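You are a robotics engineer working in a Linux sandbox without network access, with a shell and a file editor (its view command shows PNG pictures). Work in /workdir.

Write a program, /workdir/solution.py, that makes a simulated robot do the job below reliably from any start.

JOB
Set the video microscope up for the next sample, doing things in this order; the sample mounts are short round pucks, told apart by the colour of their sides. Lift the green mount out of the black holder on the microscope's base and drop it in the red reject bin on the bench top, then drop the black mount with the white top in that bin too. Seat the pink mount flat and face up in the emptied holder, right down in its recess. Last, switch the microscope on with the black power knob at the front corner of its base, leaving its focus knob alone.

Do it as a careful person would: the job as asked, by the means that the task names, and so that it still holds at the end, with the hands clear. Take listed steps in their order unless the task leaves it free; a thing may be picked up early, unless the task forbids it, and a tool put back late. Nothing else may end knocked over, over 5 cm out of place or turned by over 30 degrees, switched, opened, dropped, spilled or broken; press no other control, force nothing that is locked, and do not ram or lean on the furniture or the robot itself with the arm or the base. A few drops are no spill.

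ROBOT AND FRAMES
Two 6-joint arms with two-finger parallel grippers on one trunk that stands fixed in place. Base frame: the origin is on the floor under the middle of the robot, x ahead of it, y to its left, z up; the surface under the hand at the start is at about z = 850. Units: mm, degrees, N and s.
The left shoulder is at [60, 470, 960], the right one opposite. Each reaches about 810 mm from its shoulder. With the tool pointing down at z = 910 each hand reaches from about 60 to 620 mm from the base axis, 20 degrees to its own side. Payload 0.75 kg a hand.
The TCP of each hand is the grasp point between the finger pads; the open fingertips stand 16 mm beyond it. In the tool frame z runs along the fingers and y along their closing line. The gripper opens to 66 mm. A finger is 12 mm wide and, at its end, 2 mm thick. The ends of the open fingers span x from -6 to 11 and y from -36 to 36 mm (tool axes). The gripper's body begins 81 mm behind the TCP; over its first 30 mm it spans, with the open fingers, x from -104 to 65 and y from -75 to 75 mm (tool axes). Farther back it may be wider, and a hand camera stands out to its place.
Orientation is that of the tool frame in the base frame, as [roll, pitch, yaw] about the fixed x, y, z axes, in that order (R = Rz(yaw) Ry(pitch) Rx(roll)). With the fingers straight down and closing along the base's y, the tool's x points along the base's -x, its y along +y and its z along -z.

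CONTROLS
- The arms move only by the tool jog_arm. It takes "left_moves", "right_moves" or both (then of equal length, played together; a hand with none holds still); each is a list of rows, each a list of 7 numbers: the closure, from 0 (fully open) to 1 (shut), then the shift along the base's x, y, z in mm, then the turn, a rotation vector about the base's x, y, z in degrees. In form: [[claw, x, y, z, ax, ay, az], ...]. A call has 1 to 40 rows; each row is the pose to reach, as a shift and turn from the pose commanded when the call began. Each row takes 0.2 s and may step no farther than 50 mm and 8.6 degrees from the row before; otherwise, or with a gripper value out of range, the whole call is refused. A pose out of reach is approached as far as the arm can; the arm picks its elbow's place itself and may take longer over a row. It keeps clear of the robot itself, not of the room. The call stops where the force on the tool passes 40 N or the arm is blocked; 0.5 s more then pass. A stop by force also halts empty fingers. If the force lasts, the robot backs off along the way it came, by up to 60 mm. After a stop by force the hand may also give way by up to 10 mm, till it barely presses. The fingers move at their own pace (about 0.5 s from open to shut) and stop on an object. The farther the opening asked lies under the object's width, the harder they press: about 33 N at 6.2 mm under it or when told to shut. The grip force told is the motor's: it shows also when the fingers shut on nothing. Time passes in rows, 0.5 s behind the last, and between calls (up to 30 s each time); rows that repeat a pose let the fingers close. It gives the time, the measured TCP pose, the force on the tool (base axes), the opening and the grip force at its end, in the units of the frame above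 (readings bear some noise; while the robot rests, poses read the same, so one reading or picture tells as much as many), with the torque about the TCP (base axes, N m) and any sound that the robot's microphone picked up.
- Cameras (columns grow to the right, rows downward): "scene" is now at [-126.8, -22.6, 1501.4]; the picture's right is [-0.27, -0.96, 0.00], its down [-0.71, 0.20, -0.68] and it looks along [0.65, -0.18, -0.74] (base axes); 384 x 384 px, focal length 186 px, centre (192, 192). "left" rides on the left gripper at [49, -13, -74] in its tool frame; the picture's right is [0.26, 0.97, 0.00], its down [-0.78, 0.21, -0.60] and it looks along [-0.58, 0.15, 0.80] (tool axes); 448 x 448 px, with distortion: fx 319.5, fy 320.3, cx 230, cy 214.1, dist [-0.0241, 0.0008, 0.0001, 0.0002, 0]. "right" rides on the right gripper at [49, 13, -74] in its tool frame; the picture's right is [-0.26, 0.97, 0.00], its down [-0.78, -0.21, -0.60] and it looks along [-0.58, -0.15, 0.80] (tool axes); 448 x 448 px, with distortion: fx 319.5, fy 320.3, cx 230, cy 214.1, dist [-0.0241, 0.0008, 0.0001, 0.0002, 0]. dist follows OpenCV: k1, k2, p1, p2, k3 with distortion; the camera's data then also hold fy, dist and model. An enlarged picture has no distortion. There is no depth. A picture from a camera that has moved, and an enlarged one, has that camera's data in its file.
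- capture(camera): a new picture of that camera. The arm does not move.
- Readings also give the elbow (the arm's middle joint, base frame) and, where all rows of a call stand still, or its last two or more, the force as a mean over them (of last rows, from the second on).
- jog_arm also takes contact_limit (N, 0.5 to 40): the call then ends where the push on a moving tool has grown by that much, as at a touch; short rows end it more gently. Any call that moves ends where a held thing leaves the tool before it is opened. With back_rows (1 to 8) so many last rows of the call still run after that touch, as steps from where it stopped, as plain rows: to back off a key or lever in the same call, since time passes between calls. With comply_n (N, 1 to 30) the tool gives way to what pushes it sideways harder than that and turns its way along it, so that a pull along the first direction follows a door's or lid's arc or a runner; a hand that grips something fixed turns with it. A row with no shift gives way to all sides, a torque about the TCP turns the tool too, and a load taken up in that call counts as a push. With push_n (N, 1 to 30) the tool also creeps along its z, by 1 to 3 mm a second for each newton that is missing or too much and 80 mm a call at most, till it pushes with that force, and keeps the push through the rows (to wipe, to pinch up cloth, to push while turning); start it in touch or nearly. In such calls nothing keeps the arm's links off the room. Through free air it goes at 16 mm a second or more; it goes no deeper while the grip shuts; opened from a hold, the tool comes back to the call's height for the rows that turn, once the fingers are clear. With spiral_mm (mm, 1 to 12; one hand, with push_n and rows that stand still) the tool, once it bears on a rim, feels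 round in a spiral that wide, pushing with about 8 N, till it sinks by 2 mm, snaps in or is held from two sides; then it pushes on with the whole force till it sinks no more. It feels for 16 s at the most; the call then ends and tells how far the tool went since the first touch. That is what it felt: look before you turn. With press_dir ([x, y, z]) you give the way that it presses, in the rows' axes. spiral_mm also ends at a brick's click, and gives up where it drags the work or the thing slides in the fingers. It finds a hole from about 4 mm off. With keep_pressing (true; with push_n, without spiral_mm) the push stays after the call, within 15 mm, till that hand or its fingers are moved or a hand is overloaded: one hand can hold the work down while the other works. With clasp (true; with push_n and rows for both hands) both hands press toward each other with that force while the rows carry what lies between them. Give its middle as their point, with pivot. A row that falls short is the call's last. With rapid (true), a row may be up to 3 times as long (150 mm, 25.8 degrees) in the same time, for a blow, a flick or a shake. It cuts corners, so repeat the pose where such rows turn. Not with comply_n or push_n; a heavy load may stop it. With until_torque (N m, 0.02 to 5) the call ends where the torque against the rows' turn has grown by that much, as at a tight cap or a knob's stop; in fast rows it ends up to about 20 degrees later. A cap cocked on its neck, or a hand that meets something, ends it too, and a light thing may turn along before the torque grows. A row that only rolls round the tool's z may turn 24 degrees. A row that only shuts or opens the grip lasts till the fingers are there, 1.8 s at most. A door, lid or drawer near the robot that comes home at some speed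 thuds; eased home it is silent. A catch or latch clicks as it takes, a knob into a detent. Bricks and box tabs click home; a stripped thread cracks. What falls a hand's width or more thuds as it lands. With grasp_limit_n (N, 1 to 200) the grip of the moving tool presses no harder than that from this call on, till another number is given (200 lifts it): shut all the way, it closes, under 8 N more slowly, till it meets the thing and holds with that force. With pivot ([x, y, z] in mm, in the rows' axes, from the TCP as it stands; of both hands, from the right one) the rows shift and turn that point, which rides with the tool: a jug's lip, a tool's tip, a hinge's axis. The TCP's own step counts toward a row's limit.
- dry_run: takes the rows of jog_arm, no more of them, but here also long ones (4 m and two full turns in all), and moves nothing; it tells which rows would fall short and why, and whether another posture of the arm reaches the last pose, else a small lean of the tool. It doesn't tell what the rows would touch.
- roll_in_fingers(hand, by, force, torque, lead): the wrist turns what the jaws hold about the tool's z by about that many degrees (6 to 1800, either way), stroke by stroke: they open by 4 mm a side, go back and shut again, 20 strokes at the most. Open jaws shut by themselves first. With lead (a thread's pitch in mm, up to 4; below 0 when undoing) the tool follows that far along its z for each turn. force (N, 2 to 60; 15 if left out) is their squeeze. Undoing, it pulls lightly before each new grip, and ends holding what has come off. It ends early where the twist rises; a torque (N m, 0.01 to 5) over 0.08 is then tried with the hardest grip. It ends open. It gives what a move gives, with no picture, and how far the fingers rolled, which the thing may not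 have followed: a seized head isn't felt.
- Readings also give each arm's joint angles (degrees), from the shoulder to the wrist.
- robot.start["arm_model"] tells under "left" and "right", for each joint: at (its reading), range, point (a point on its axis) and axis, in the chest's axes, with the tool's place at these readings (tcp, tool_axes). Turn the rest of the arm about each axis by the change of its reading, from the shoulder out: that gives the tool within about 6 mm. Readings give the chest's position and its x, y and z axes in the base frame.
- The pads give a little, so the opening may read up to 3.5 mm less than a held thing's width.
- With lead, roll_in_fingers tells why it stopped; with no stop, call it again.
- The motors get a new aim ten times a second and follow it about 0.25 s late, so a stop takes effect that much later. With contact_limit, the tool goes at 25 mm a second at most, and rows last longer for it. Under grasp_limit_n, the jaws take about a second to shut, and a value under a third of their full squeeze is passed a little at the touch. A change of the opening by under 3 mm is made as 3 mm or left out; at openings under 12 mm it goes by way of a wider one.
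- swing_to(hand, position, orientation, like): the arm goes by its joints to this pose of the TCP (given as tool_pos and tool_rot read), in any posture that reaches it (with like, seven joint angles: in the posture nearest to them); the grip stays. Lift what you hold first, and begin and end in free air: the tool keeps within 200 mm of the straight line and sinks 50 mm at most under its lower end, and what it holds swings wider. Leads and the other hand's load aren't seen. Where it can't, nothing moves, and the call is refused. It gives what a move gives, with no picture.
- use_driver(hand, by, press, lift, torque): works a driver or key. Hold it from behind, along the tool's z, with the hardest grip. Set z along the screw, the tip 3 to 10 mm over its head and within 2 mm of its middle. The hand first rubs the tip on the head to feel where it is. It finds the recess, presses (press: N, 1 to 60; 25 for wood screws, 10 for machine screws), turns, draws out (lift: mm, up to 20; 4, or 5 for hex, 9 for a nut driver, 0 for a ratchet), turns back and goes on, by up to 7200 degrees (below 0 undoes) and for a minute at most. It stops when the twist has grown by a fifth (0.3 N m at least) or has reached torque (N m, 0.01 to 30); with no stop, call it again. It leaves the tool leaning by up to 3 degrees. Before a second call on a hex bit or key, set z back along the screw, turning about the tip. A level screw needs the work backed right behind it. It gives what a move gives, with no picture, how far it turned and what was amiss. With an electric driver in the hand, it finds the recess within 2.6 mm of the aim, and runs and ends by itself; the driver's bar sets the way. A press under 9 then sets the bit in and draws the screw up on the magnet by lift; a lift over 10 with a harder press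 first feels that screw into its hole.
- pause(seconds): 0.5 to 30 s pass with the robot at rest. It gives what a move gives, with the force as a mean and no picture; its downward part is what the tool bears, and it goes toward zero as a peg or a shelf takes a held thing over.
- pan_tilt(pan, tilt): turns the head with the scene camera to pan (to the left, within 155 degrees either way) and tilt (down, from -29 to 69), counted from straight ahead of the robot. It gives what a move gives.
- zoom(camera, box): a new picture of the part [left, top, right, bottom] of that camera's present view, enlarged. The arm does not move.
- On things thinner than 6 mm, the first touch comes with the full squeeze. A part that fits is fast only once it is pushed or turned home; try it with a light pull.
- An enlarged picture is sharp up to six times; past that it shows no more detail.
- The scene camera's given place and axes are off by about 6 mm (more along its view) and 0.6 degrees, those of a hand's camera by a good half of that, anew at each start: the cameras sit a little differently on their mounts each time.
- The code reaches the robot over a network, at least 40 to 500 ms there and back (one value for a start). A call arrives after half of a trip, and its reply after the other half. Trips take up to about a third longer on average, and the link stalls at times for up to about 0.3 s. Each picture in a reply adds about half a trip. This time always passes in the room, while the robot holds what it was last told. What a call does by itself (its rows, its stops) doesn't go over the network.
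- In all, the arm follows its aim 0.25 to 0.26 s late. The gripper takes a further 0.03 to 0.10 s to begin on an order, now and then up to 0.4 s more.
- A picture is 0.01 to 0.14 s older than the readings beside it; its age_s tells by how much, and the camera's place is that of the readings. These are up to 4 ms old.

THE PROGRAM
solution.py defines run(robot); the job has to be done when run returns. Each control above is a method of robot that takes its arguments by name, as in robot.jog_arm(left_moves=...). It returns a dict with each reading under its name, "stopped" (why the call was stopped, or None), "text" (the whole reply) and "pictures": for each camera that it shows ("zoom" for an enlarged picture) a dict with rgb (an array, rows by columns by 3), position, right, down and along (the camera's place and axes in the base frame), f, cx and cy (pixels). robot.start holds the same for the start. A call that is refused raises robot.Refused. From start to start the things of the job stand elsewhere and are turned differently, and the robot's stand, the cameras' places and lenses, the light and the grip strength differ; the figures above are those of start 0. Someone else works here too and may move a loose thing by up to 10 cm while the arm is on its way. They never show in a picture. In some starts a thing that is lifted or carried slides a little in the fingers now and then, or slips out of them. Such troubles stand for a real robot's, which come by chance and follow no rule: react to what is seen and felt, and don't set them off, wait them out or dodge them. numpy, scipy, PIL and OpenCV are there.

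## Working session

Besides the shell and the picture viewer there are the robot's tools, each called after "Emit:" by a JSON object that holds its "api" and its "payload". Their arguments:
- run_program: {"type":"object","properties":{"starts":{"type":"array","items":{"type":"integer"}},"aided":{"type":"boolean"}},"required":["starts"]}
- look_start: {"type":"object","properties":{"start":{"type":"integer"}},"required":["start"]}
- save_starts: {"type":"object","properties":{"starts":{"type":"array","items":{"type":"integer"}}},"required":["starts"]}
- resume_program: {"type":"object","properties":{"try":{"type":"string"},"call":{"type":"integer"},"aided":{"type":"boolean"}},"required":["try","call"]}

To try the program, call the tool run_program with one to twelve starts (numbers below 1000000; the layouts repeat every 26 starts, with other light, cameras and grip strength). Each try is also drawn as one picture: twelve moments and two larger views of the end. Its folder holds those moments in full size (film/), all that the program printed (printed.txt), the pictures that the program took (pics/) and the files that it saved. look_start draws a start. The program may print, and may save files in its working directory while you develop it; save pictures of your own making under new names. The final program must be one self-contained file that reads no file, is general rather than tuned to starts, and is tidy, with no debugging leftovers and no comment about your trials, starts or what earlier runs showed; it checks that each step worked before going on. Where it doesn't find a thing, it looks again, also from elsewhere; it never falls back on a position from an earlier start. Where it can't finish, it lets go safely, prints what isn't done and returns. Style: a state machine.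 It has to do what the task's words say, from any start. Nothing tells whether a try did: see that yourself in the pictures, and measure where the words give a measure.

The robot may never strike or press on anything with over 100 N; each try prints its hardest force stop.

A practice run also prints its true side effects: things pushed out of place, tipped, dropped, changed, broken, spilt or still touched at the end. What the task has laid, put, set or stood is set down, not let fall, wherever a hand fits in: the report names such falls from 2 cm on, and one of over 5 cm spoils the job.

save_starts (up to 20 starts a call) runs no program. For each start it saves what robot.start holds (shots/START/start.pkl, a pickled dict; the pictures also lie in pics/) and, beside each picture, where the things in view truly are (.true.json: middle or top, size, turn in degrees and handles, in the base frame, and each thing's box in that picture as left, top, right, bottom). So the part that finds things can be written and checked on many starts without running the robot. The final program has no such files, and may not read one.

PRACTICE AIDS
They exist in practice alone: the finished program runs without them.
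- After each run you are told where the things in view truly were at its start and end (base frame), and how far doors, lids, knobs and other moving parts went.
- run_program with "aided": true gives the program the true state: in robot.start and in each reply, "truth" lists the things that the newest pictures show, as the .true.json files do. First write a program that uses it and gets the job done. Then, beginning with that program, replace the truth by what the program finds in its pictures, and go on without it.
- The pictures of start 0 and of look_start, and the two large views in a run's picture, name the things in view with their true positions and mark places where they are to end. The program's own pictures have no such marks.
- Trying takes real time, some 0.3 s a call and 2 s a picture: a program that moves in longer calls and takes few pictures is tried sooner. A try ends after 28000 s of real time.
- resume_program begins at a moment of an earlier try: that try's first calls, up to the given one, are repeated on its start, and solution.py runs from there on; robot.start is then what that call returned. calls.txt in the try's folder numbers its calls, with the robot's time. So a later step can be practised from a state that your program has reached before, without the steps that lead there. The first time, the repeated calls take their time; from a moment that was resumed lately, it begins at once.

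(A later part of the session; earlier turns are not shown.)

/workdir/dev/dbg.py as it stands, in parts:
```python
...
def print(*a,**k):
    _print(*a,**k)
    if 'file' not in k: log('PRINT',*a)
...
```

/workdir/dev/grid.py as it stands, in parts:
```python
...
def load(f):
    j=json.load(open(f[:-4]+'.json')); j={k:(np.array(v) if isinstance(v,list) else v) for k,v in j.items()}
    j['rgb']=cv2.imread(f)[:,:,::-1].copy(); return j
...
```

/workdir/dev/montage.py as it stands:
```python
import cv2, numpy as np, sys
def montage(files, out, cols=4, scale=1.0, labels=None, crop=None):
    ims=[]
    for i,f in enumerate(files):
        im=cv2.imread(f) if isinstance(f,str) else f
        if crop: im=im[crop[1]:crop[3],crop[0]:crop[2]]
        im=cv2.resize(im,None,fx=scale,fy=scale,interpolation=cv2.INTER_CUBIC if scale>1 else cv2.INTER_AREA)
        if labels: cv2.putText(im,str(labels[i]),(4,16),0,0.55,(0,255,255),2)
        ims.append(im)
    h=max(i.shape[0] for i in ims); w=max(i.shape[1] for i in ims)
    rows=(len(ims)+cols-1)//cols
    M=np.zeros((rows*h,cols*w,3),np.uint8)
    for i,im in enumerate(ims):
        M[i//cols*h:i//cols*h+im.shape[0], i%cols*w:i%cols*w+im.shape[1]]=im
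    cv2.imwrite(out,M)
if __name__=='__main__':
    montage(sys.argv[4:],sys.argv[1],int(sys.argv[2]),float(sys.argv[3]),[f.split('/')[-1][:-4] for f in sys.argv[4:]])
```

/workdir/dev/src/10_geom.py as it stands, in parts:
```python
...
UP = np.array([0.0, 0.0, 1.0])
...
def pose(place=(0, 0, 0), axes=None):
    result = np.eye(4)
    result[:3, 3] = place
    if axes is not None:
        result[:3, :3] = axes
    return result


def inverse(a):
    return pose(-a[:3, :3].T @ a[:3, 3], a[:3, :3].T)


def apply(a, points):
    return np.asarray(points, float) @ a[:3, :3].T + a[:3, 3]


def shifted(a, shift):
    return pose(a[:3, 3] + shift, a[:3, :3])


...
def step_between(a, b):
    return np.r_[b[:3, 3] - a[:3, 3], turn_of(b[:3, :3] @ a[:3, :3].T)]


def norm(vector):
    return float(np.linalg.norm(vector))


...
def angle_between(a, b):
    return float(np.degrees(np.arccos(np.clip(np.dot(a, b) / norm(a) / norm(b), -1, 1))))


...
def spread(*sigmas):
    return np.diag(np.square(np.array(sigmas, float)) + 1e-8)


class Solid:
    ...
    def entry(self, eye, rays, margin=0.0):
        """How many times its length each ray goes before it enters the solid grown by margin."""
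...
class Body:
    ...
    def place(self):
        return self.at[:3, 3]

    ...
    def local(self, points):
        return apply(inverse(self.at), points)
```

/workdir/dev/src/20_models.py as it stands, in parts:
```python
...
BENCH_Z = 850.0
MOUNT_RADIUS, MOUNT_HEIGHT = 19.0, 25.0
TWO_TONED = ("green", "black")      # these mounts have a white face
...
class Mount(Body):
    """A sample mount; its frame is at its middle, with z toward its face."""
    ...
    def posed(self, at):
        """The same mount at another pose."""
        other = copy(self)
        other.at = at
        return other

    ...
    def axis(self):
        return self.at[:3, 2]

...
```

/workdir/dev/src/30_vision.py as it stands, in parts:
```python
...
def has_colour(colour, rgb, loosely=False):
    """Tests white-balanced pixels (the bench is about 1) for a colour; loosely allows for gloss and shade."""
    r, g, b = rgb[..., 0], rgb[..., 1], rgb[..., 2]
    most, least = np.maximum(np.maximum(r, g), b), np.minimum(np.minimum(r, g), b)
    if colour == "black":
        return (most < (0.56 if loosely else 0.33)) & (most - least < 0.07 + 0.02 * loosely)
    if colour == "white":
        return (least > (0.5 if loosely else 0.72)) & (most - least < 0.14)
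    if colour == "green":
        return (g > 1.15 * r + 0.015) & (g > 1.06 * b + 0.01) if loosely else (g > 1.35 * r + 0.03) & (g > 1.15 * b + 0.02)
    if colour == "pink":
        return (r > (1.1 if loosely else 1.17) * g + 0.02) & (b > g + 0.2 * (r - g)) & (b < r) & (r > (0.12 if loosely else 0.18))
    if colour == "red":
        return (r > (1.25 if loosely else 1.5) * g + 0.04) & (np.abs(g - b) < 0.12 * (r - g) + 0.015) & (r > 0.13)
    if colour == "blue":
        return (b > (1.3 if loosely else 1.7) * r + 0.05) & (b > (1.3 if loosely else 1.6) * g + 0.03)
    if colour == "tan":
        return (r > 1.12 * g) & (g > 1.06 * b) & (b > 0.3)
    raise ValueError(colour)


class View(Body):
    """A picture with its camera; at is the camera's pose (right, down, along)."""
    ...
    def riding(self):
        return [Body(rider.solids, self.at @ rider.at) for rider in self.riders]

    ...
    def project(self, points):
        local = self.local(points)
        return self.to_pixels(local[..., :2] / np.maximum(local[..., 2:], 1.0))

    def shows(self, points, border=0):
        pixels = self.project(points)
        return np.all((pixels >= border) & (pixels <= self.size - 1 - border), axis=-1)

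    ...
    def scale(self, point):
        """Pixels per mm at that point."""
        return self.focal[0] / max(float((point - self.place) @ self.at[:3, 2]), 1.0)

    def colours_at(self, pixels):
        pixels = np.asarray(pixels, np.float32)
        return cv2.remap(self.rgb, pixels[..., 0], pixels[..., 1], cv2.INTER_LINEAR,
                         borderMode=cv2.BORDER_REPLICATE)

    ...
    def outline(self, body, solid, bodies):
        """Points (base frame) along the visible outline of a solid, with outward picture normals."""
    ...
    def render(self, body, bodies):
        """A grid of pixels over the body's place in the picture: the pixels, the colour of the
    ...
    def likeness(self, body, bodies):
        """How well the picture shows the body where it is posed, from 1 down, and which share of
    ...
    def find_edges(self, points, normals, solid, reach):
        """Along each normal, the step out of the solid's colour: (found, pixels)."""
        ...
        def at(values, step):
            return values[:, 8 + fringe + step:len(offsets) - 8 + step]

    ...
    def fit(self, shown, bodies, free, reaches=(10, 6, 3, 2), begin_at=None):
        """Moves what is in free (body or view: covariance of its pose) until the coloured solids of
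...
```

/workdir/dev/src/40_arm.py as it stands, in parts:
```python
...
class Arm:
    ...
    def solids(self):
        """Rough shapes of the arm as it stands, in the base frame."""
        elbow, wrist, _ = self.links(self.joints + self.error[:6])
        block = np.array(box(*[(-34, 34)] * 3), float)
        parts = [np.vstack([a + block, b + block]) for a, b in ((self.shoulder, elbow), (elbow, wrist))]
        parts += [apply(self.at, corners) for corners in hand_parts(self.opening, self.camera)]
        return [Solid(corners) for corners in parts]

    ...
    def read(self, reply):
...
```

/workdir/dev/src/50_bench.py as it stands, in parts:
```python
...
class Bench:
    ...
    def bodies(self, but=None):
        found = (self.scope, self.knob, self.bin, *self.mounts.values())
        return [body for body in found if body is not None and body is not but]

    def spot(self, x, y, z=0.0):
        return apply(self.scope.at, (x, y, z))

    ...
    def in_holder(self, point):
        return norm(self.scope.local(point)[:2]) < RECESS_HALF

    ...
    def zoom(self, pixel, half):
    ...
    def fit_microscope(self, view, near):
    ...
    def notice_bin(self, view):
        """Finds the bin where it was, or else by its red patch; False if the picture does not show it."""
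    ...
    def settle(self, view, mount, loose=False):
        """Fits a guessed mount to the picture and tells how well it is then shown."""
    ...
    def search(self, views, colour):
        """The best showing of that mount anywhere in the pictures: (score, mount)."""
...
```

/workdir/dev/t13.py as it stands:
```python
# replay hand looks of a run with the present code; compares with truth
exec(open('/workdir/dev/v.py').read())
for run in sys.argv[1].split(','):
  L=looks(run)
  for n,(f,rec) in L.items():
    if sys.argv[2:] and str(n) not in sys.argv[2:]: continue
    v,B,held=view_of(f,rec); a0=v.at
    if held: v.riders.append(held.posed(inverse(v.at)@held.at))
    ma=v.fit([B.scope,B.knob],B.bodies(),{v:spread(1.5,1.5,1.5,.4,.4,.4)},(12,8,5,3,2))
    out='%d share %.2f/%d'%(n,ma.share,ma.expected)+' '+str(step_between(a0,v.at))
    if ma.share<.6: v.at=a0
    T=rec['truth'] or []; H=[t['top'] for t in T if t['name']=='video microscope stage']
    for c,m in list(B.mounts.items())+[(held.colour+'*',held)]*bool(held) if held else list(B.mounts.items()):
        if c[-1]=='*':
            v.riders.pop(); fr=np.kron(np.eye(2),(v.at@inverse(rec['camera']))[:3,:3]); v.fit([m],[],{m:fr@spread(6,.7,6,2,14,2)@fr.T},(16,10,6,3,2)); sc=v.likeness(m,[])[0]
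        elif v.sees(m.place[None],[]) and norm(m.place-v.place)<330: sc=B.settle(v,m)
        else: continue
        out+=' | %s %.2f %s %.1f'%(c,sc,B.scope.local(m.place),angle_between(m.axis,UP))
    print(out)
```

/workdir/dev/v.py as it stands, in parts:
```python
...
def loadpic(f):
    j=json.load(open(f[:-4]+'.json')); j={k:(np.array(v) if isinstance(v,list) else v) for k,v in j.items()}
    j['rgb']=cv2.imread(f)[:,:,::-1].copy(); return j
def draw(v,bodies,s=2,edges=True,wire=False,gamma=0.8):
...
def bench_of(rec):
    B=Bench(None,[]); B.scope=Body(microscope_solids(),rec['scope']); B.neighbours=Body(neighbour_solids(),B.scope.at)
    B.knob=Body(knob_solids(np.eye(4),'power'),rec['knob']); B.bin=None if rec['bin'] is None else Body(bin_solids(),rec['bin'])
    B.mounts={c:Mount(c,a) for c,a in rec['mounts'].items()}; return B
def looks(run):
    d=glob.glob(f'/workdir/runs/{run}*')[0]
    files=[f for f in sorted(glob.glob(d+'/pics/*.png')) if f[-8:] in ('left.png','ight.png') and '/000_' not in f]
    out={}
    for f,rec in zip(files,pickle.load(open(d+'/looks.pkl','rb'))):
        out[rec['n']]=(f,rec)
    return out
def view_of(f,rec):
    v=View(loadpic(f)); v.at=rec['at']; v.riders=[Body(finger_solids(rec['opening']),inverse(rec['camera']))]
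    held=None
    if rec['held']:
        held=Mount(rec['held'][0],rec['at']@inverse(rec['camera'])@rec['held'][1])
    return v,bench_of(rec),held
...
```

```bash
cd /workdir/dev; cat > t18.py <<'P'
exec(open('/workdir/dev/v.py').read())
run=sys.argv[1]; L=looks(run); ims=[]
for a in sys.argv[2:]:
    n,c=a.split(':'); f,rec=L[int(n)]
    v,B,held=view_of(f,rec)
    if c=='*':
        m=held; fr=np.kron(np.eye(2),(v.at@inverse(rec['camera']))[:3,:3]); ma=v.fit([m],[],{m:fr@spread(6,.7,6,2,14,2)@fr.T},(16,10,6,3,2)); sc=v.likeness(m,[])[0]
    else:
        m=B.mounts[c]; sc=B.settle(v,m)
    u=v.project(m.place); h=int(34*v.scale(m.place)); s=380/(2*h)
    im=draw(v,B.bodies()+[held]*bool(held),s,gamma=.6); im=cv2.getRectSubPix(im,(380,380),tuple(((u+.5)*s).tolist()))
    print(a,'%.2f'%sc,B.scope.local(m.place),'%.1f'%angle_between(m.axis,UP)); ims.append(im)
montage(ims,'/workdir/dev/m.png',3,labels=sys.argv[2:])
for t in rec['truth']:
    if 'mount' in t['name'] or 'stage' in t['name']: print(t['name'],t.get('centre',t.get('top')),t.get('size'))
P
python3 t18.py 011_start0 38:green 46:green 131:pink 138:pink 143:* 146:*; grep -l . ../shots/0/pics/*.true.json | head -1 | xargs python3 -c "
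import json,sys
for t in json.load(open(sys.argv[1]))['things']:
    if 'mount' in t['name'] or 'stage' in t['name']: print(t)
"
```

```text
38:green 0.95 [ 3.7  0.3 53.9] 0.0
46:green 0.96 [ 1.2  0.  54.7] 0.0
131:pink 0.68 [-228.  -169.7   12.4] 0.0
138:pink 0.61 [-228.6 -168.    12.2] 0.0
143:* 0.81 [-276.3 -108.9   72.3] 0.2
146:* 0.70 [-71.7 -15.1 111.5] 4.5
rough mount [432.0, -336.0, 866.0] [37.0, 37.0, 26.0]
rough mount [395.0, -352.0, 866.0] [37.0, 37.0, 26.0]
polished mount [517.0, -35.0, 961.0] [37.0, 37.0, 26.0]
video microscope stage [590.0, -20.0, 891.0] [44.0, 44.0]
polished mount [380.0, 150.0, 863.0] [37.0, 37.0, 26.0]
{'name': 'rough mount', 'centre': [590.0, -20.0, 904.0], 'size': [37.0, 37.0, 26.0], 'yaw': 0.0, 'tilt': 0, 'foot_top_z': [891.0, 917.0]}
{'name': 'rough mount', 'centre': [310.0, -61.0, 863.0], 'size': [37.0, 37.0, 26.0], 'yaw': 145.0, 'tilt': 0, 'foot_top_z': [850.0, 876.0]}
{'name': 'polished mount', 'centre': [361.0, -188.0, 863.0], 'size': [37.0, 37.0, 26.0], 'yaw': -54.0, 'tilt': 0, 'foot_top_z': [850.0, 876.0]}
{'name': 'video microscope stage', 'top': [590.0, -20.0, 891.0], 'size': [44.0, 44.0], 'yaw': -90.0}
{'name': 'polished mount', 'centre': [380.0, 150.0, 863.0], 'size': [37.0, 37.0, 26.0], 'yaw': 0.0, 'tilt': 0, 'foot_top_z': [850.0, 876.0]}
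```

View /workdir/dev/m.png

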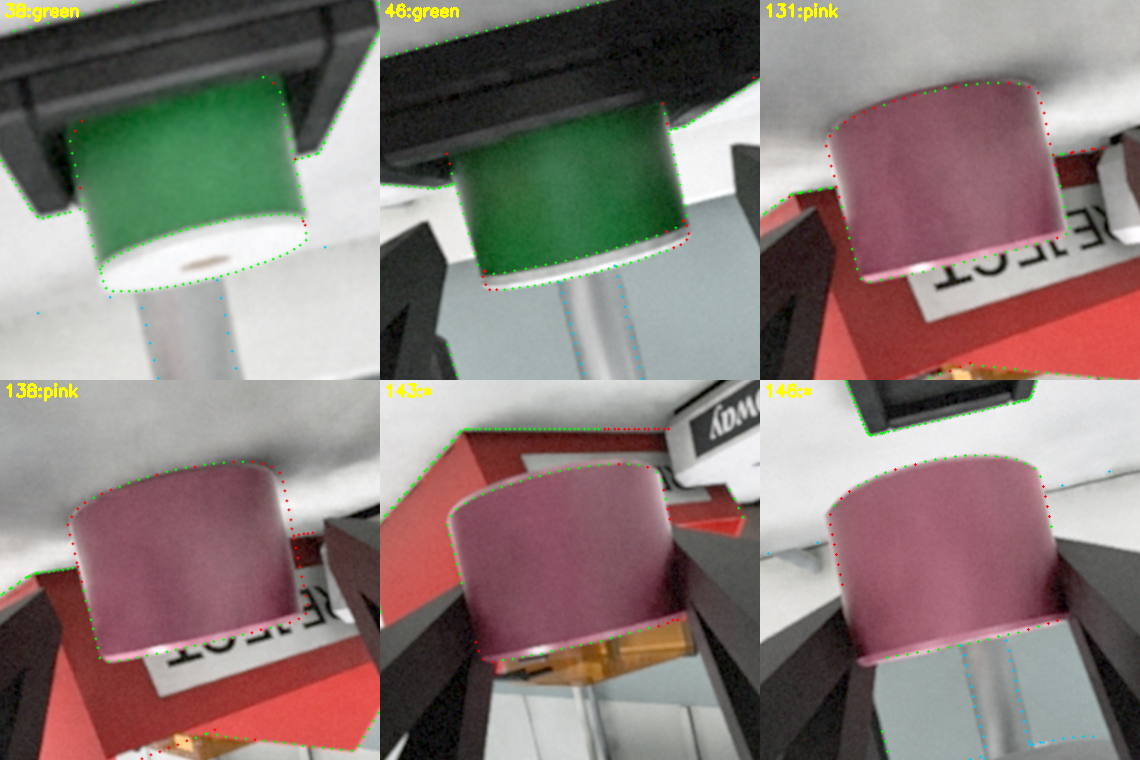

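```bash
cd /workdir/dev; ls ../runs/*/looks.pkl; cat > t19.py <<'P'
exec(open('/workdir/dev/v.py').read())
import os
rows=[]
for d in sorted(glob.glob('/workdir/runs/01*/looks.pkl')):
    run=d.split('/')[-2]; L=looks(run)
    for n,(f,rec) in L.items():
        v,B,held=view_of(f,rec)
        if held or 'green' not in B.mounts or not B.in_holder(B.mounts['green'].place): continue
        if norm(v.place-B.spot(0,0,54))>260: continue
        ma=v.fit([B.scope,B.knob],B.bodies(),{v:spread(1.5,1.5,1.5,.4,.4,.4)},(8,5,3,2))
        if ma.share<.7: continue
        m=Mount('green',pose(B.spot(0,0,53.5))); s=v.scale(m.place); out=[]
        for so in m.solids:
            p,nn=v.outline(m,so,[B.scope,m])
            if not len(p): out+=['-']*3; continue
            ok,px=v.find_edges(p,nn,so,4); miss=np.sum((px-v.project(p))*nn,1)/s
            up=v.project(m.place+UP)-v.project(m.place); up/=norm(up); c=nn@up; sd=nn@np.array([up[1],-up[0]])
            for sel in ((sd>.95,sd<-.95,c>.9) if so.gloss else (c>.95,)):
                out.append('%5.2f(%2d)'%(np.median(miss[ok&sel]),(ok&sel).sum()) if (ok&sel).any() else '     -   ')
        print(run,n,'d%3.0f el%3.0f'%(norm(v.place-m.place),90-angle_between(v.place-m.place,UP)),*out)
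P
python3 t19.py
```

```text
../runs/008_start0/looks.pkl
../runs/009_start0/looks.pkl
../runs/010_start0/looks.pkl
../runs/011_start0/looks.pkl
../runs/011_start6/looks.pkl
010_start0 38 d183 el 13  0.19(11) -0.16(10)      -     0.82(25)
010_start0 41 d128 el  7 -0.22(10) -0.29( 9)      -     0.72(10)
010_start0 44 d 95 el  1 -0.16(10) -0.18( 8)      -     1.14(21)
011_start0 38 d184 el 14  0.25(11) -0.02(11)      -     0.89(23)
011_start0 43 d122 el  6 -0.22(10) -0.26( 8)  1.17( 2)  1.30(10)
011_start0 46 d100 el  2 -0.22(10) -0.18(10)      -     1.18(21)
011_start6 39 d173 el 17 -0.23( 8)  0.22(10)      -     1.20( 2)
011_start6 42 d170 el 18  0.38( 8)  0.27(11)      -     1.08( 8)
011_start6 47 d111 el 11 -0.34( 9)  0.18(11)      -     0.95(27)
011_start6 51 d 84 el  4 -0.11(12)  0.10(12)      -     0.95( 2)
011_start6 55 d 88 el  4 -0.14(12) -0.19(12)      -     1.09( 3)
```

```bash
cd /workdir/dev; sed -i 's/MOUNT_RADIUS, MOUNT_HEIGHT = 19.0, 25.0/MOUNT_RADIUS, MOUNT_HEIGHT = 18.85, 26.0/' src/20_models.py
python3 - <<'P'
s=open('/workdir/dev/v.py').read()
s=s.replace("B.mounts={c:Mount(c,a) for c,a in rec['mounts'].items()}; return B","B.mounts={c:Mount(c,a) for c,a in rec['mounts'].items()}\n    for m in B.mounts.values():\n        if abs(m.place[2]-862.5)<.3 or abs(m.place[2]-903.5)<.3: m.at=shifted(m.at,(0,0,.5))\n    return B")
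open('/workdir/dev/v.py','w').write(s)
P
python3 t18.py 011_start0 38:green 46:green 131:pink 138:pink 143:* 146:*
```

```text
38:green 0.95 [ 1.   0.2 53.9] 0.0
46:green 0.96 [ 0.5  0.  54.4] 0.0
131:pink 0.65 [-227.9 -170.4   11.9] 0.0
138:pink 0.60 [-228.3 -169.3   12.3] 0.0
143:* 0.83 [-274.8 -111.6   71.7] 1.1
146:* 0.71 [-70.6 -14.8 111.4] 4.0
rough mount [432.0, -336.0, 866.0] [37.0, 37.0, 26.0]
rough mount [395.0, -352.0, 866.0] [37.0, 37.0, 26.0]
polished mount [517.0, -35.0, 961.0] [37.0, 37.0, 26.0]
video microscope stage [590.0, -20.0, 891.0] [44.0, 44.0]
polished mount [380.0, 150.0, 863.0] [37.0, 37.0, 26.0]
```

View /workdir/dev/m.png

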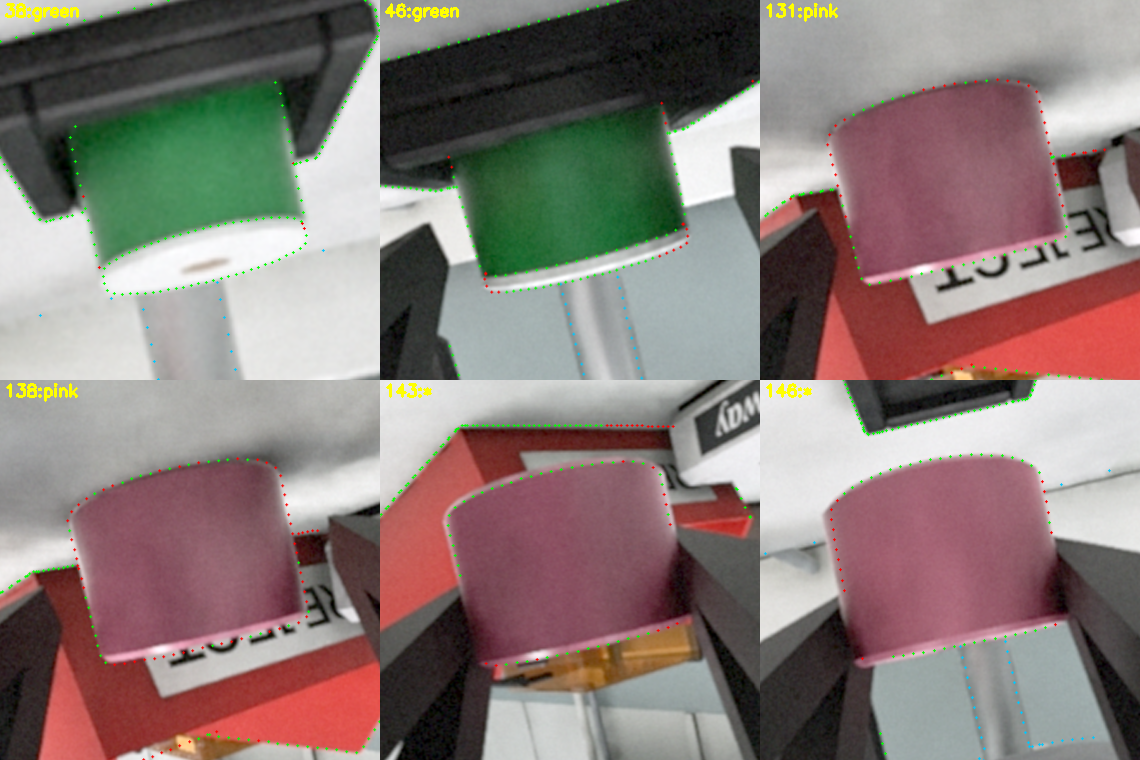

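```bash
cd /workdir/dev; cat > t20.py <<'P'
exec(open('/workdir/dev/v.py').read())
L=looks('011_start0')
for n in (138,146,124):
    v,B,held=view_of(*L[n]); m=held or B.mounts['pink']
    side=np.cross(UP,m.place-v.place); side/=norm(side)
    for dz in (-7,5):
        xs=np.array([-21,-20,-19.5,-19,-18.5,-18,-17,-16,-14,-8,0,8,14,16,17,18,18.5,19,19.5,20,21])
        c=v.colours_at(v.project(m.place+dz*UP+xs[:,None]*side)[None])[0]
        for k in range(3): print(n,dz,'rgb'[k],' '.join('%3d'%x for x in c[:,k]*100))
        print('        ',' '.join('%3d'%x for x in has_colour('pink',c,True)))
P
python3 t20.py
```

```text
138 -7 r  69  69  67  65  71  89  62  51  43  42  42  43  37  35  38  39  39  41  44  50  86
138 -7 g  66  67  66  64  68  80  43  30  20  18  20  22  20  19  21  23  25  27  32  40  81
138 -7 b  66  67  65  63  68  81  45  33  25  23  25  26  23  22  24  25  27  29  33  40  81
           0   0   0   0   0   0   0   0   0   1   1   0   0   1   0   0   0   0   0   0   0
138 5 r  34  33  34  32  39  49  44  43  45  46  40  48  39  34  32  29  25  23  21  21  37
138 5 g   7   7   7   7  12  22  17  16  17  19  19  24  17  13  11   9   7   7   6   9  32
138 5 b   6   5   6   6  13  27  23  22  23  25  23  29  21  19  16  13  12  10   9  10  31
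           0   0   0   0   0   0   1   1   1   1   0   1   0   1   1   1   1   1   0   0   0
146 -7 r  73  56  52  51  51  50  50  51  51  54  55  52  51  51  54  59  62  71  86  89  87
146 -7 g  64  37  30  27  26  24  23  23  21  23  24  23  25  26  28  34  41  55  79  88  87
146 -7 b  63  39  34  31  30  29  28  29  28  30  30  30  31  30  33  39  44  56  78  87  86
           0   0   0   0   0   1   0   1   1   1   1   1   1   0   0   0   0   0   0   0   0
146 5 r  20  23  28  32  34  36  36  38  42  53  60  47  32  27  17   8   7   6   6   6   7
146 5 g  12   8  10  11  12  13  13  14  16  22  28  21  13  11   4   0   0   1   1   2   2
146 5 b  13  10  13  16  17  18  17  19  21  29  35  26  17  14   7   2   1   2   2   2   2
           0   0   0   1   1   1   0   1   0   1   1   1   1   0   0   0   0   0   0   0   0
124 -7 r  76  83  87  85  83  81  78  76  74  74  68  71  67  71  80  85  84  84  83  84  84
124 -7 g  75  73  70  61  54  49  43  40  37  37  35  36  36  44  63  81  83  84  84  85  85
124 -7 b  74  74  73  66  60  55  50  48  45  46  43  44  43  50  66  82  82  82  83  83  83
           0   0   0   0   0   1   1   1   1   1   1   1   1   1   0   0   0   0   0   0   0
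124 5 r  19  67  85  90  87  85  85  85  79  76  76  76  75  75  77  74  70  68  66  66  67
124 5 g   6  49  62  62  55  49  46  44  38  37  38  40  40  45  56  68  70  69  67  67  68
124 5 b   5  52  67  68  62  57  55  55  49  47  49  49  47  51  60  68  68  66  65  65  66
           0   0   1   1   1   1   1   1   1   1   1   1   1   1   0   0   0   0   0   0   0
```

```bash
cd /workdir/dev; python3 - <<'P'
def sub(f,a,b,n=1):
    s=open(f).read(); assert s.count(a)>=1,(f,a); open(f,'w').write(s.replace(a,b,n))
sub('src/30_vision.py','''        return (r > (1.1 if loosely else 1.17) * g + 0.02) & (b > g + 0.2 * (r - g)) & (b < r) & (r > (0.12 if loosely else 0.18))''',
'''        if loosely:
            return (r > 1.1 * g + 0.02) & (b > g + 0.07 * (r - g)) & (b < r) & (r > 0.12)
        return (r > 1.17 * g + 0.02) & (b > g + 0.12 * (r - g) + 0.008) & (b < r) & (r > 0.2)''')
P
python3 t18.py 011_start0 124:pink 127:pink 131:pink 138:pink 143:* 146:*;  python3 t13.py 011_start6 | cut -c1-200
```

```text
124:pink 0.97 [-229.2 -168.9   12.4] 0.0
127:pink 0.97 [-228.6 -169.7   12.2] 0.0
131:pink 0.97 [-227.9 -170.4   11.9] 0.0
138:pink 0.97 [-227.9 -170.4   12. ] 0.0
143:* 0.94 [-275.6 -109.2   70.5] 4.8
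146:* 0.97 [-72.3 -15.4 111.7] 2.4
rough mount [432.0, -336.0, 866.0] [37.0, 37.0, 26.0]
rough mount [395.0, -352.0, 866.0] [37.0, 37.0, 26.0]
polished mount [517.0, -35.0, 961.0] [37.0, 37.0, 26.0]
video microscope stage [590.0, -20.0, 891.0] [44.0, 44.0]
polished mount [380.0, 150.0, 863.0] [37.0, 37.0, 26.0]
14 share 0.88/299 [-0.  -0.  -0.1  0.  -0.  -0. ]
17 share 0.83/355 [ 0.  -0.1 -0.1 -0.   0.   0. ] | green 0.90 [-2.2  0.5 54. ] 0.0
20 share 0.82/333 [ 0. -0. -0.  0.  0.  0.] | green 0.89 [-3.3  0.1 54. ] 0.0
25 share 0.95/175 [ 0.1 -0.2 -0.1 -0.  -0.   0. ]
28 share 0.94/218 [ 0.1  0.1 -0.2 -0.  -0.  -0. ]
31 share 0.88/257 [ 0.1  0.  -0.1  0.   0.   0. ]
39 share 0.88/235 [-0.1  0.1  0.3  0.1 -0.   0. ] | green 0.96 [-0.3 -0.2 54.2] 0.0
42 share 0.84/234 [ 0.1  0.1  0.   0.   0.  -0. ] | green 0.97 [-0.3 -0.6 54. ] 0.0
47 share 0.85/206 [-0.1  0.  -0.   0.  -0.   0. ] | green 0.97 [-0.2 -0.2 54.2] 0.0
51 share 0.75/223 [-0. -0. -0. -0. -0.  0.] | green 0.96 [-0.2  0.5 54.4] 0.0
55 share 0.79/227 [-0.1 -0.  -0.  -0.  -0.   0. ] | green 0.96 [ 0.1 -0.1 54.4] 0.0
61 share 0.89/209 [ 0.  -0.3  0.3  0.1  0.   0. ] | green* 0.95 [-10.3  77.8 116.3] 3.8
68 share 0.85/92 [ 0.3 -0.3 -0.2 -0.  -0.   0. ] | pink 0.72 [-212.9 -219.5   18.9] 90.0 | green* 0.92 [-318.9 -174.6   73. ] 0.5
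71 share 0.80/61 [ 0.  -0.1 -0.   0.   0.   0. ] | pink 0.74 [-220.1 -216.7   18.9] 90.0 | green* 0.91 [-277.5 -168.5   45.9] 0.7
74 share 0.99/67 [ 0.1 -0.2 -0.6  0.1 -0.   0.1] | green* 0.82 [-251.6 -158.9   21.1] 2.8
77 share 0.98/58 [ 0.1 -0.2 -0.4  0.  -0.   0.1] | green* 0.90 [-249.  -161.7   12.6] 3.4
81 share 0.88/232 [ 0.1 -0.4  0.6 -0.1  0.1  0.1] | black 0.89 [-189.1 -102.    12.5] 0.0 | pink 0.79 [-220.1 -220.6   18.9] 90.0 | green 0.93 [-247.5 -160.4   12.3] 1.0
86 share 1.00/123 [-0.4 -0.3 -0.1 -0.1 -0.1  0. ] | black 0.88 [-187.8 -102.9   12.8] 0.0 | pink 0.84 [-210.2 -223.2   19. ] 90.0 | green 0.72 [-245.6 -162.4   12.1] 1.0
89 share 0.91/99 [ 0.4  0.2 -0.3 -0.1 -0.1  0. ] | black 0.87 [-187.5 -102.9   12.5] 0.0 | pink 0.85 [-209.2 -223.3   19. ] 90.0 | green 0.82 [-245.1 -161.6   11.8] 0.0
93 share 0.93/102 [ 0.5  0.4 -0.1 -0.1 -0.   0. ] | black 0.87 [-187.1 -102.2   12.2] 0.0 | green 0.87 [-244.2 -160.6   11.1] 0.0
99 share 0.93/59 [ 0.2  0.2 -0.1 -0.  -0.1  0. ] | black 0.22 [-186.7 -102.3   12.8] 0.0 | green* 0.84 [-246.8 -163.8   46.7] 1.1
103 share 0.91/115 [-0.2 -0.  -0.3  0.1  0.  -0. ] | pink 0.00 [-206.8 -222.8   19. ] 90.0 | green* 0.75 [-119.  -358.   160.8] 6.6
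106 share 0.89/79 [ 0.4  0.5  0.2 -0.   0.  -0. ] | green* 0.85 [-121.4 -324.   155.6] 4.5
110 share 0.93/132 [-0.2 -0.4 -0.4  0.  -0.1  0. ] | pink 0.01 [-204.1 -231.5   19. ] 90.0 | green* 0.77 [-120.2 -360.6  153.4] 5.7
118 share 0.98/60 [-0.1 -0.1  0.1 -0.  -0.   0. ]
126 share 0.91/216 [-0.1  0.1  0.2  0.1  0.1 -0. ] | black 0.81 [-188.2 -100.3   12.4] 0.0
130 share 0.88/191 [-0.  -0.1  0.1  0.   0.   0. ] | black 0.81 [-187.3 -100.3   12.1] 0.0
134 share 0.91/192 [ 0.3 -0.5 -0.   0.   0.   0.1] | black 0.82 [-186.4 -101.3   12.1] 0.0
139 share 0.86/103 [ 0.6  0.3  0.7 -0.1  0.1 -0. ] | black* 0.88 [-247.1 -129.8   93.8] 2.7
143 share 0.92/138 [-0.3 -0.2 -0.3  0.  -0.1 -0. ] | pink 0.02 [-209.6 -225.4   19. ] 90.0 | black* 0.90 [-115.8 -358.   150.6] 28.7
152 share 0.98/59 [ 0.   0.1  0.1 -0.1 -0.   0. ]
155 share 0.00/0 [0. 0. 0. 0. 0. 0.]
158 share 0.96/26 [-0.1  0.2 -0.2 -0.2  0.1  0.1]
161 share 0.00/0 [0. 0. 0. 0. 0. 0.]
173 share 0.91/108 [ 0.1  0.1  0.3 -0.   0.   0. ]
177 share 0.95/169 [ 0.4 -0.  -0.2 -0.  -0.   0. ]
180 share 0.98/66 [-0.1  0.   0.1 -0.1 -0.1  0. ]
184 share 0.91/202 [-0.6  0.1 -0.   0.  -0.   0. ]
187 share 0.88/209 [ 0.3  0.1  0.5 -0.   0.1  0. ]
190 share 0.82/184 [-0.8  0.8  0.4 -0.1 -0.  -0. ] | blue 0.91 [-210.5  171.2   13. ] 0.0
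194 share 0.97/62 [ 0.1  0.1  0.1 -0.  -0.   0. ]
197 share 0.00/0 [0. 0. 0. 0. 0. 0.]
200 share 0.96/26 [-0.1  0.1 -0.2 -0.2  0.1  0. ]
203 share 0.00/0 [0. 0. 0. 0. 0. 0.]
215 share 0.89/97 [ 0.3 -0.   0.1 -0.   0.   0. ]
219 share 0.95/165 [ 0.3 -0.  -0.2 -0.  -0.   0. ]
222 share 0.99/67 [-0.   0.1  0.  -0.  -0.   0. ]
226 share 0.92/202 [-0.5 -0.1  0.1  0.1 -0.   0. ]
229 share 0.88/212 [ 0.3  0.   0.4 -0.   0.1  0. ]
232 share 0.81/182 [-0.9  0.7  0.4 -0.  -0.1 -0. ] | blue 0.92 [-210.6  171.3   13. ] 0.0
236 share 0.98/62 [-0.   0.1  0.1 -0.  -0.   0. ]
239 share 0.00/0 [0. 0. 0. 0. 0. 0.]
242 share 0.96/25 [-0.1  0.2 -0.1 -0.2  0.   0.1]
245 share 0.00/0 [0. 0. 0. 0. 0. 0.]
```

View /workdir/dev/m.png

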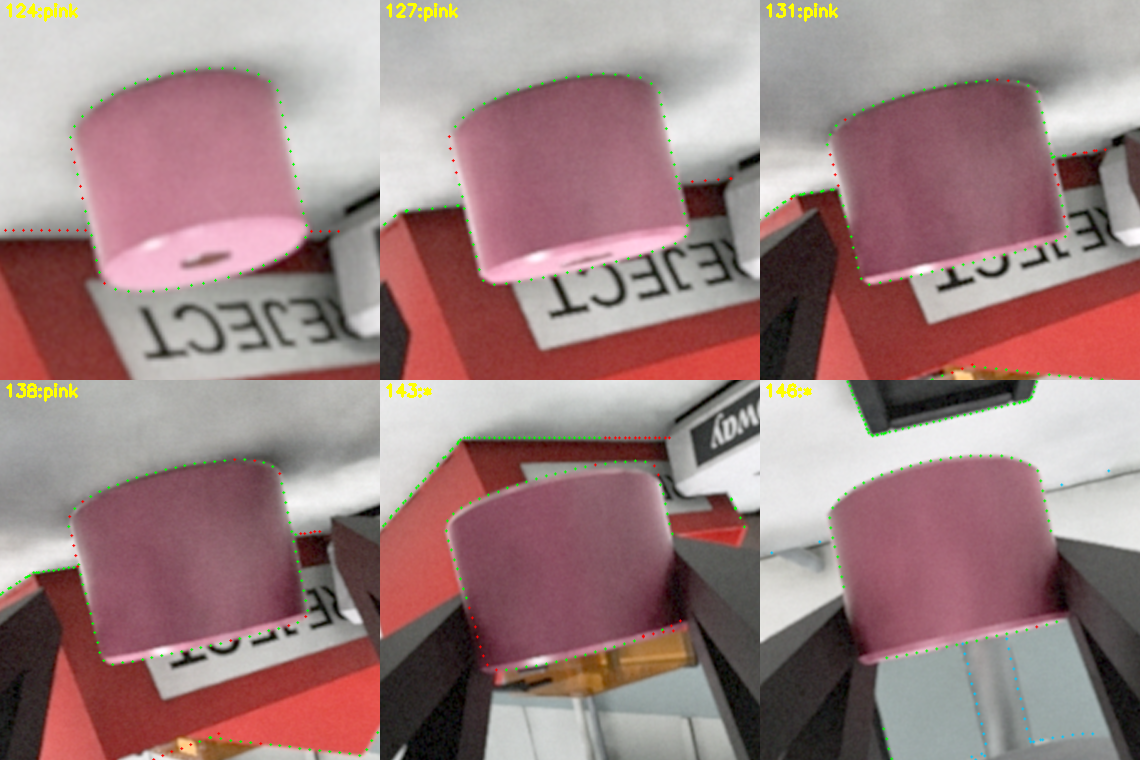

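```bash
cd /workdir/dev; grep -l . ../shots/6/pics/*.true.json | head -1 | xargs python3 -c "
import json,sys
for t in json.load(open(sys.argv[1]))['things']:
    if 'mount' in t['name'] or 'stage' in t['name']: print(t)
"; grep 'scan\|pink' ../runs/011_start6/log.txt | cut -c1-200 | head; ls ../runs/011_start6/pics | head -20; cat t8.py
```

```text
{'name': 'rough mount', 'centre': [590.0, 180.0, 904.0], 'size': [37.0, 37.0, 26.0], 'yaw': 0.0, 'tilt': 0, 'foot_top_z': [891.0, 917.0], 'box': [114, 284, 147, 318]}
{'name': 'rough mount', 'centre': [403.0, 80.0, 863.0], 'size': [37.0, 37.0, 26.0], 'yaw': 93.0, 'tilt': 0, 'foot_top_z': [850.0, 876.0]}
{'name': 'polished mount', 'centre': [383.0, -42.0, 863.0], 'size': [37.0, 37.0, 26.0], 'yaw': -176.0, 'tilt': 0, 'foot_top_z': [850.0, 876.0]}
{'name': 'video microscope stage', 'top': [590.0, 180.0, 891.0], 'size': [44.0, 44.0], 'yaw': -90.0}
{'name': 'polished mount', 'centre': [380.0, 350.0, 863.0], 'size': [37.0, 37.0, 26.0], 'yaw': 0.0, 'tilt': 0, 'foot_top_z': [850.0, 876.0], 'box': [288, 177, 322, 213]}
   11    scan scope [587.1 173.4 850. ] ['green [586.2 173.5 903.5] z1.000', 'black [399.9  76.6 862.5] z1.000', 'pink [377.6 -45.6 869. ] z-0.000', 'blue [380.7 346.4 862.5] z1.000']
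  144    mount#86 pink pink [376.6 -46.8 869. ] z0.000
  271    scan scope [587.1 173.4 850. ] ['pink [376.6 -46.8 869. ] z0.000', 'blue [380.7 346.4 862.5] z1.000']
  353    scan scope [587.1 173.4 850. ] ['pink [376.6 -46.8 869. ] z0.000', 'blue [380.7 346.4 862.5] z1.000']
  433 PRINT Not done: the black mount is not in the reject bin; the pink mount is not seated in the holder; the microscope is not switched on.
000_left.json
000_left.png
000_right.json
000_right.png
000_scene.json
000_scene.png
006_scene.json
006_scene.png
007_zoom.json
007_zoom.png
008_zoom.json
008_zoom.png
009_zoom.json
009_zoom.png
010_zoom.json
010_zoom.png
011_zoom.json
011_zoom.png
016_left.json
016_left.png
exec(open('/workdir/dev/v.py').read())
ims=[]
for s in (0,13,6):
    D=pickle.load(open(f'/workdir/runs/007_start{s}/data.pkl','rb')); H=D['H']
    B=Bench(None,[]); sc=[p['pic'] for p in D['pics'] if p['h']=='scene']
    B.fit_microscope(View(sc[0]),H+(5,5,12.5))
    v=View(sc[2]); v.at=v.at@B.scene_fix
    print(s,B.notice_bin(v))
    for c in ("green","black","pink","blue"): B.notice_mount(v,c)
    ims.append(draw(v,B.bodies(),1.3))
    m=np.zeros_like(ims[-1][:384,:384])
    for c,col in dict(red=(0,0,255),black=(90,90,90),pink=(255,0,255),white=(255,255,255)).items(): m[has_colour(c,v.rgb)]=col
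    ims.append(m)
    for pic in sc:
        v=View(pic); v.at=v.at@B.scene_fix
        sc_,m=B.search([v],'black')
        if m: print('  black %.2f'%sc_,m.place,m.axis[2].round(1))
montage(ims[::2]+ims[1::2],'m.png',3)
```

```bash
cd /workdir/dev; cat > t21.py <<'P'
# replay the survey of runs from their saved zooms; compare with the truth of the layout
exec(open('/workdir/dev/v.py').read())
def truth(s):
    T={}
    for f in glob.glob(f'/workdir/shots/{s%26}/pics/*.true.json'):
        for t in json.load(open(f))['things']: T[(t['name'],tuple(t.get('centre',t.get('top'))))]=t
    return list(T.values())
ims=[]
for run in sys.argv[1:]:
    d=glob.glob(f'/workdir/runs/{run}*')[0]; s=int(d.split('start')[-1]); T=truth(s)
    H=np.array([t['top'] for t in T if t['name']=='video microscope stage'][0])
    Z=sorted(glob.glob(d+'/pics/*zoom.png'))[:5]
    B=Bench(None,[]); ok=B.fit_microscope(View(loadpic(Z[1])),H+(5,5,13))
    vs=[View(loadpic(f)) for f in Z[2:]]
    for v in vs: v.at=v.at@B.scene_fix
    out='%s %s bin %s'%(run,ok,any(B.notice_bin(v) for v in reversed(vs)))
    for c in ('black','pink','blue'):
        sc,m=B.search(vs,c)
        if not m: out+=' | %s none'%c; continue
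        B.mounts[c]=m; p=m.place-B.scope.place+(*H[:2],850)
        e=min((p-t['centre'] for t in T if 'mount' in t['name']),key=norm)
        out+=' | %s %.2f z%.1f %s'%(c,sc,m.axis[2],e)
        if c!='blue':
            v=max(vs,key=lambda v:min(v.project(m.place).min(),(v.size-v.project(m.place)).min())); u=v.project(m.place); k=200/(70*v.scale(m.place))
            ims.append(cv2.getRectSubPix(draw(v,[m],k),(200,200),tuple(((u+.5)*k).tolist())))
    print(out)
montage(ims,'m.png',6)
P
python3 t21.py 011_start6 011_start0 010_start0
```

```text
011_start6 True bin True | black 0.85 z1.0 [-1.1  3.2  0. ] | pink 0.93 z1.0 [-2.8  3.5 -0. ] | blue 0.90 z1.0 [ 2.8  2.6 -0. ]
011_start0 True bin True | black 0.95 z1.0 [ 0.8  1.3 -0. ] | pink 0.95 z1.0 [ 0.2  1.5 -0. ] | blue 0.92 z1.0 [ 1.3  0.3 -0. ]
010_start0 True bin True | black 0.94 z1.0 [ 0.9  1.2 -0. ] | pink 0.95 z1.0 [ 0.1  1.4 -0. ] | blue 0.92 z1.0 [ 1.3  0.3 -0. ]
```

View /workdir/dev/m.png

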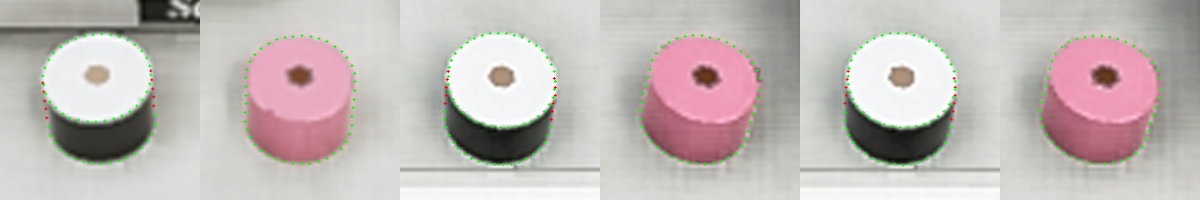

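```bash
cd /workdir/dev; cat > t22.py <<'P'
exec(open('/workdir/dev/v.py').read())
def foreign(B,view):
    pixels,front,own,_=view.render(B.bin,[B.scope])
    px=np.stack(np.meshgrid(np.arange(0,448,2),np.arange(0,448,2)),-1).reshape(-1,2).astype(float)
    pts=apply(B.bin.at,[(x,y,16) for x in np.arange(-97,84,2.) for y in np.arange(-63,64,2.)])
    rays=pts-view.place; seen=view.shows(pts,2)
    for b,mg in [(B.bin,2.)]+[(r,2.) for r in view.riding()]:
        for so in b.solids[(b is B.bin):]:
            seen&=so.entry(b.local(view.place),rays@b.at[:3,:3],mg)>=1
    c=view.colours_at(view.project(pts)[None])[0]
    odd=seen&(~has_colour('red',c,True)); 
    return pts,seen,odd
ims=[]
for a in sys.argv[1:]:
    run,ns=a.split(':'); L=looks(run)
    for n in ns.split(','):
        v,B,h=view_of(*L[int(n)]); B.notice_bin(v)
        pts,seen,odd=foreign(B,v); im=draw(v,[B.bin],.65)
        for u in v.project(pts[odd]): cv2.circle(im,tuple((u*.65).astype(int).tolist()),0,(255,255,0))
        print(n,'seen %.2f odd %.2f'%(seen.mean(),odd.sum()*4/1116)); ims.append(im)
montage(ims,'m.png',4)
P
python3 t22.py 011_start6:118,152,155,158,161 011_start0:61,108,111,114,117 010_start0:59
```

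```text
118 seen 0.92 odd 1.59
152 seen 0.91 odd 2.73
155 seen 0.85 odd 2.88
158 seen 0.71 odd 2.34
161 seen 0.66 odd 2.94
61 seen 0.69 odd 1.52
108 seen 0.69 odd 2.59
111 seen 0.72 odd 1.47
114 seen 0.54 odd 2.20
117 seen 0.83 odd 2.86Traceback (most recent call last):
  File "/workdir/dev/t22.py", line 17, in <module>
    v,B,h=view_of(*L[int(n)]); B.notice_bin(v)
                   ~^^^^^^^^
KeyError: 59
```

View /workdir/dev/m.png

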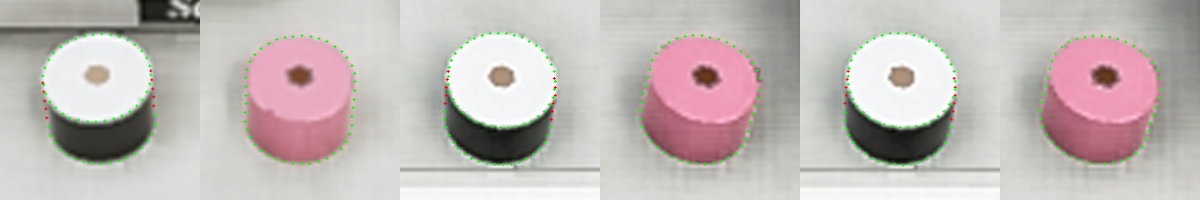

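```bash
cd /workdir/dev; python3 t22.py 011_start6:118,152,155,161 011_start0:61,108,111,114 >/dev/null
```

```text
(no output)
```

View /workdir/dev/m.png

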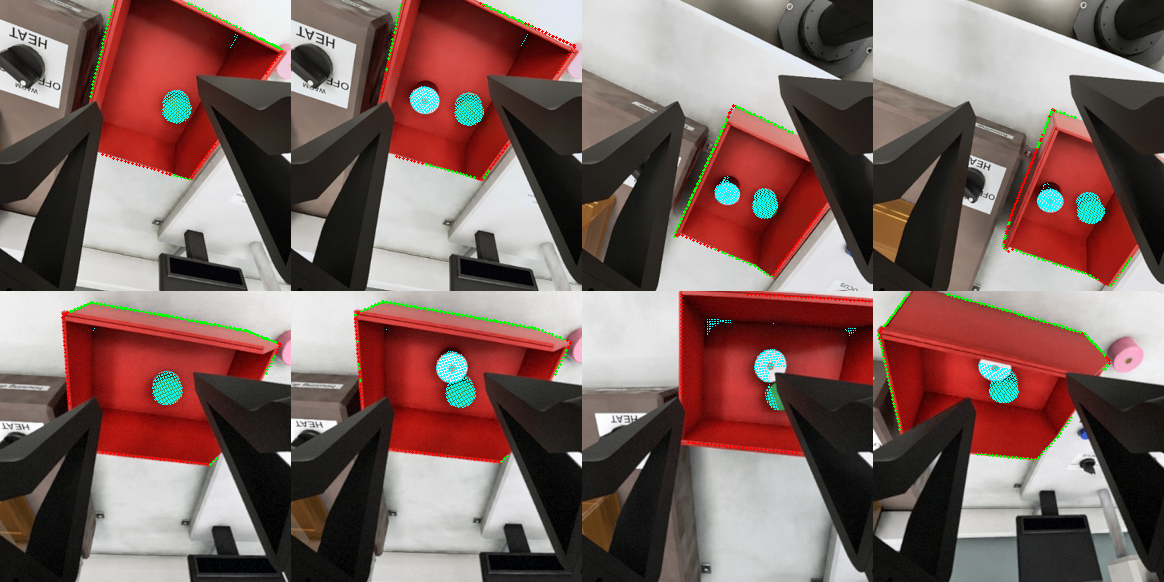

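```bash
cd /workdir/dev; grep 'bin#' ../runs/011_start6/log.txt | head -14 | cut -c1-80; python3 - <<'P'
exec(open('/workdir/dev/v.py').read())
L=looks('011_start6'); ims=[]
for n in (103,106,110,143):
    v,B,h=view_of(*L[n]); v.riders.append(h.posed(inverse(v.at)@h.at)); p=B.bin.at
    ok=B.notice_bin(v); print(n,ok,B.scope.local(B.bin.place),'%.1f'%B.bin.yaw,step_between(p,B.bin.at))
    ims.append(draw(v,[B.bin,B.scope,h],.65))
print([t for t in L[n][1]['truth'] if 'bin' in t['name']])
montage(ims,'m.png',4)
P
```

```text
   11    bin#10 [ 473.5 -183.6  850. ] -1
   55    bin#33 [ 473.6 -183.6  850. ] -1
   69    bin#39 [ 473.3 -181.9  850. ] -1
   73    bin#42 [ 472.3 -184.1  850. ] -2
  167    bin#103 [ 461.2 -140.1  850. ] 98
  174    bin#107 [ 472.8 -183.4  850. ] -1
  181    bin#111 [ 472.9 -183.4  850. ] -1
  195    bin#118 [ 472.7 -187.1  850. ] -0
  195    inbin#118 green True
  199    bin#120 [ 473.6 -182.9  850. ] -1
  234    bin#144 [ 472.9 -182.7  850. ] -1
  248    bin#152 [ 471.8 -185.4  850. ] 1
  248    inbin#152 black False
  253    bin#155 [ 472.  -187.4  850. ] -1
103 True [-109.6 -331.9   -0. ] -0.7 [ 0.3 27.2  0.   0.   0.   1.7]
106 False [-121.3 -315.2   -0. ] 98.3 [0. 0. 0. 0. 0. 0.]
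110 False [-109.  -358.4   -0. ] -0.7 [0. 0. 0. 0. 0. 0.]
143 False [-108.2 -357.9   -0. ] -0.6 [0. 0. 0. 0. 0. 0.]
[{'name': 'micrograph bench reject bin', 'top': [470.0, -179.0, 853.0], 'size': [130.0, 178.0], 'yaw': 90.0}, {'name': 'reject bin', 'centre': [480.0, -179.0, 900.0], 'size': [140.0, 210.0, 100.0], 'yaw': 90.0, 'tilt': 0, 'foot_top_z': [850.0, 950.0]}]
```

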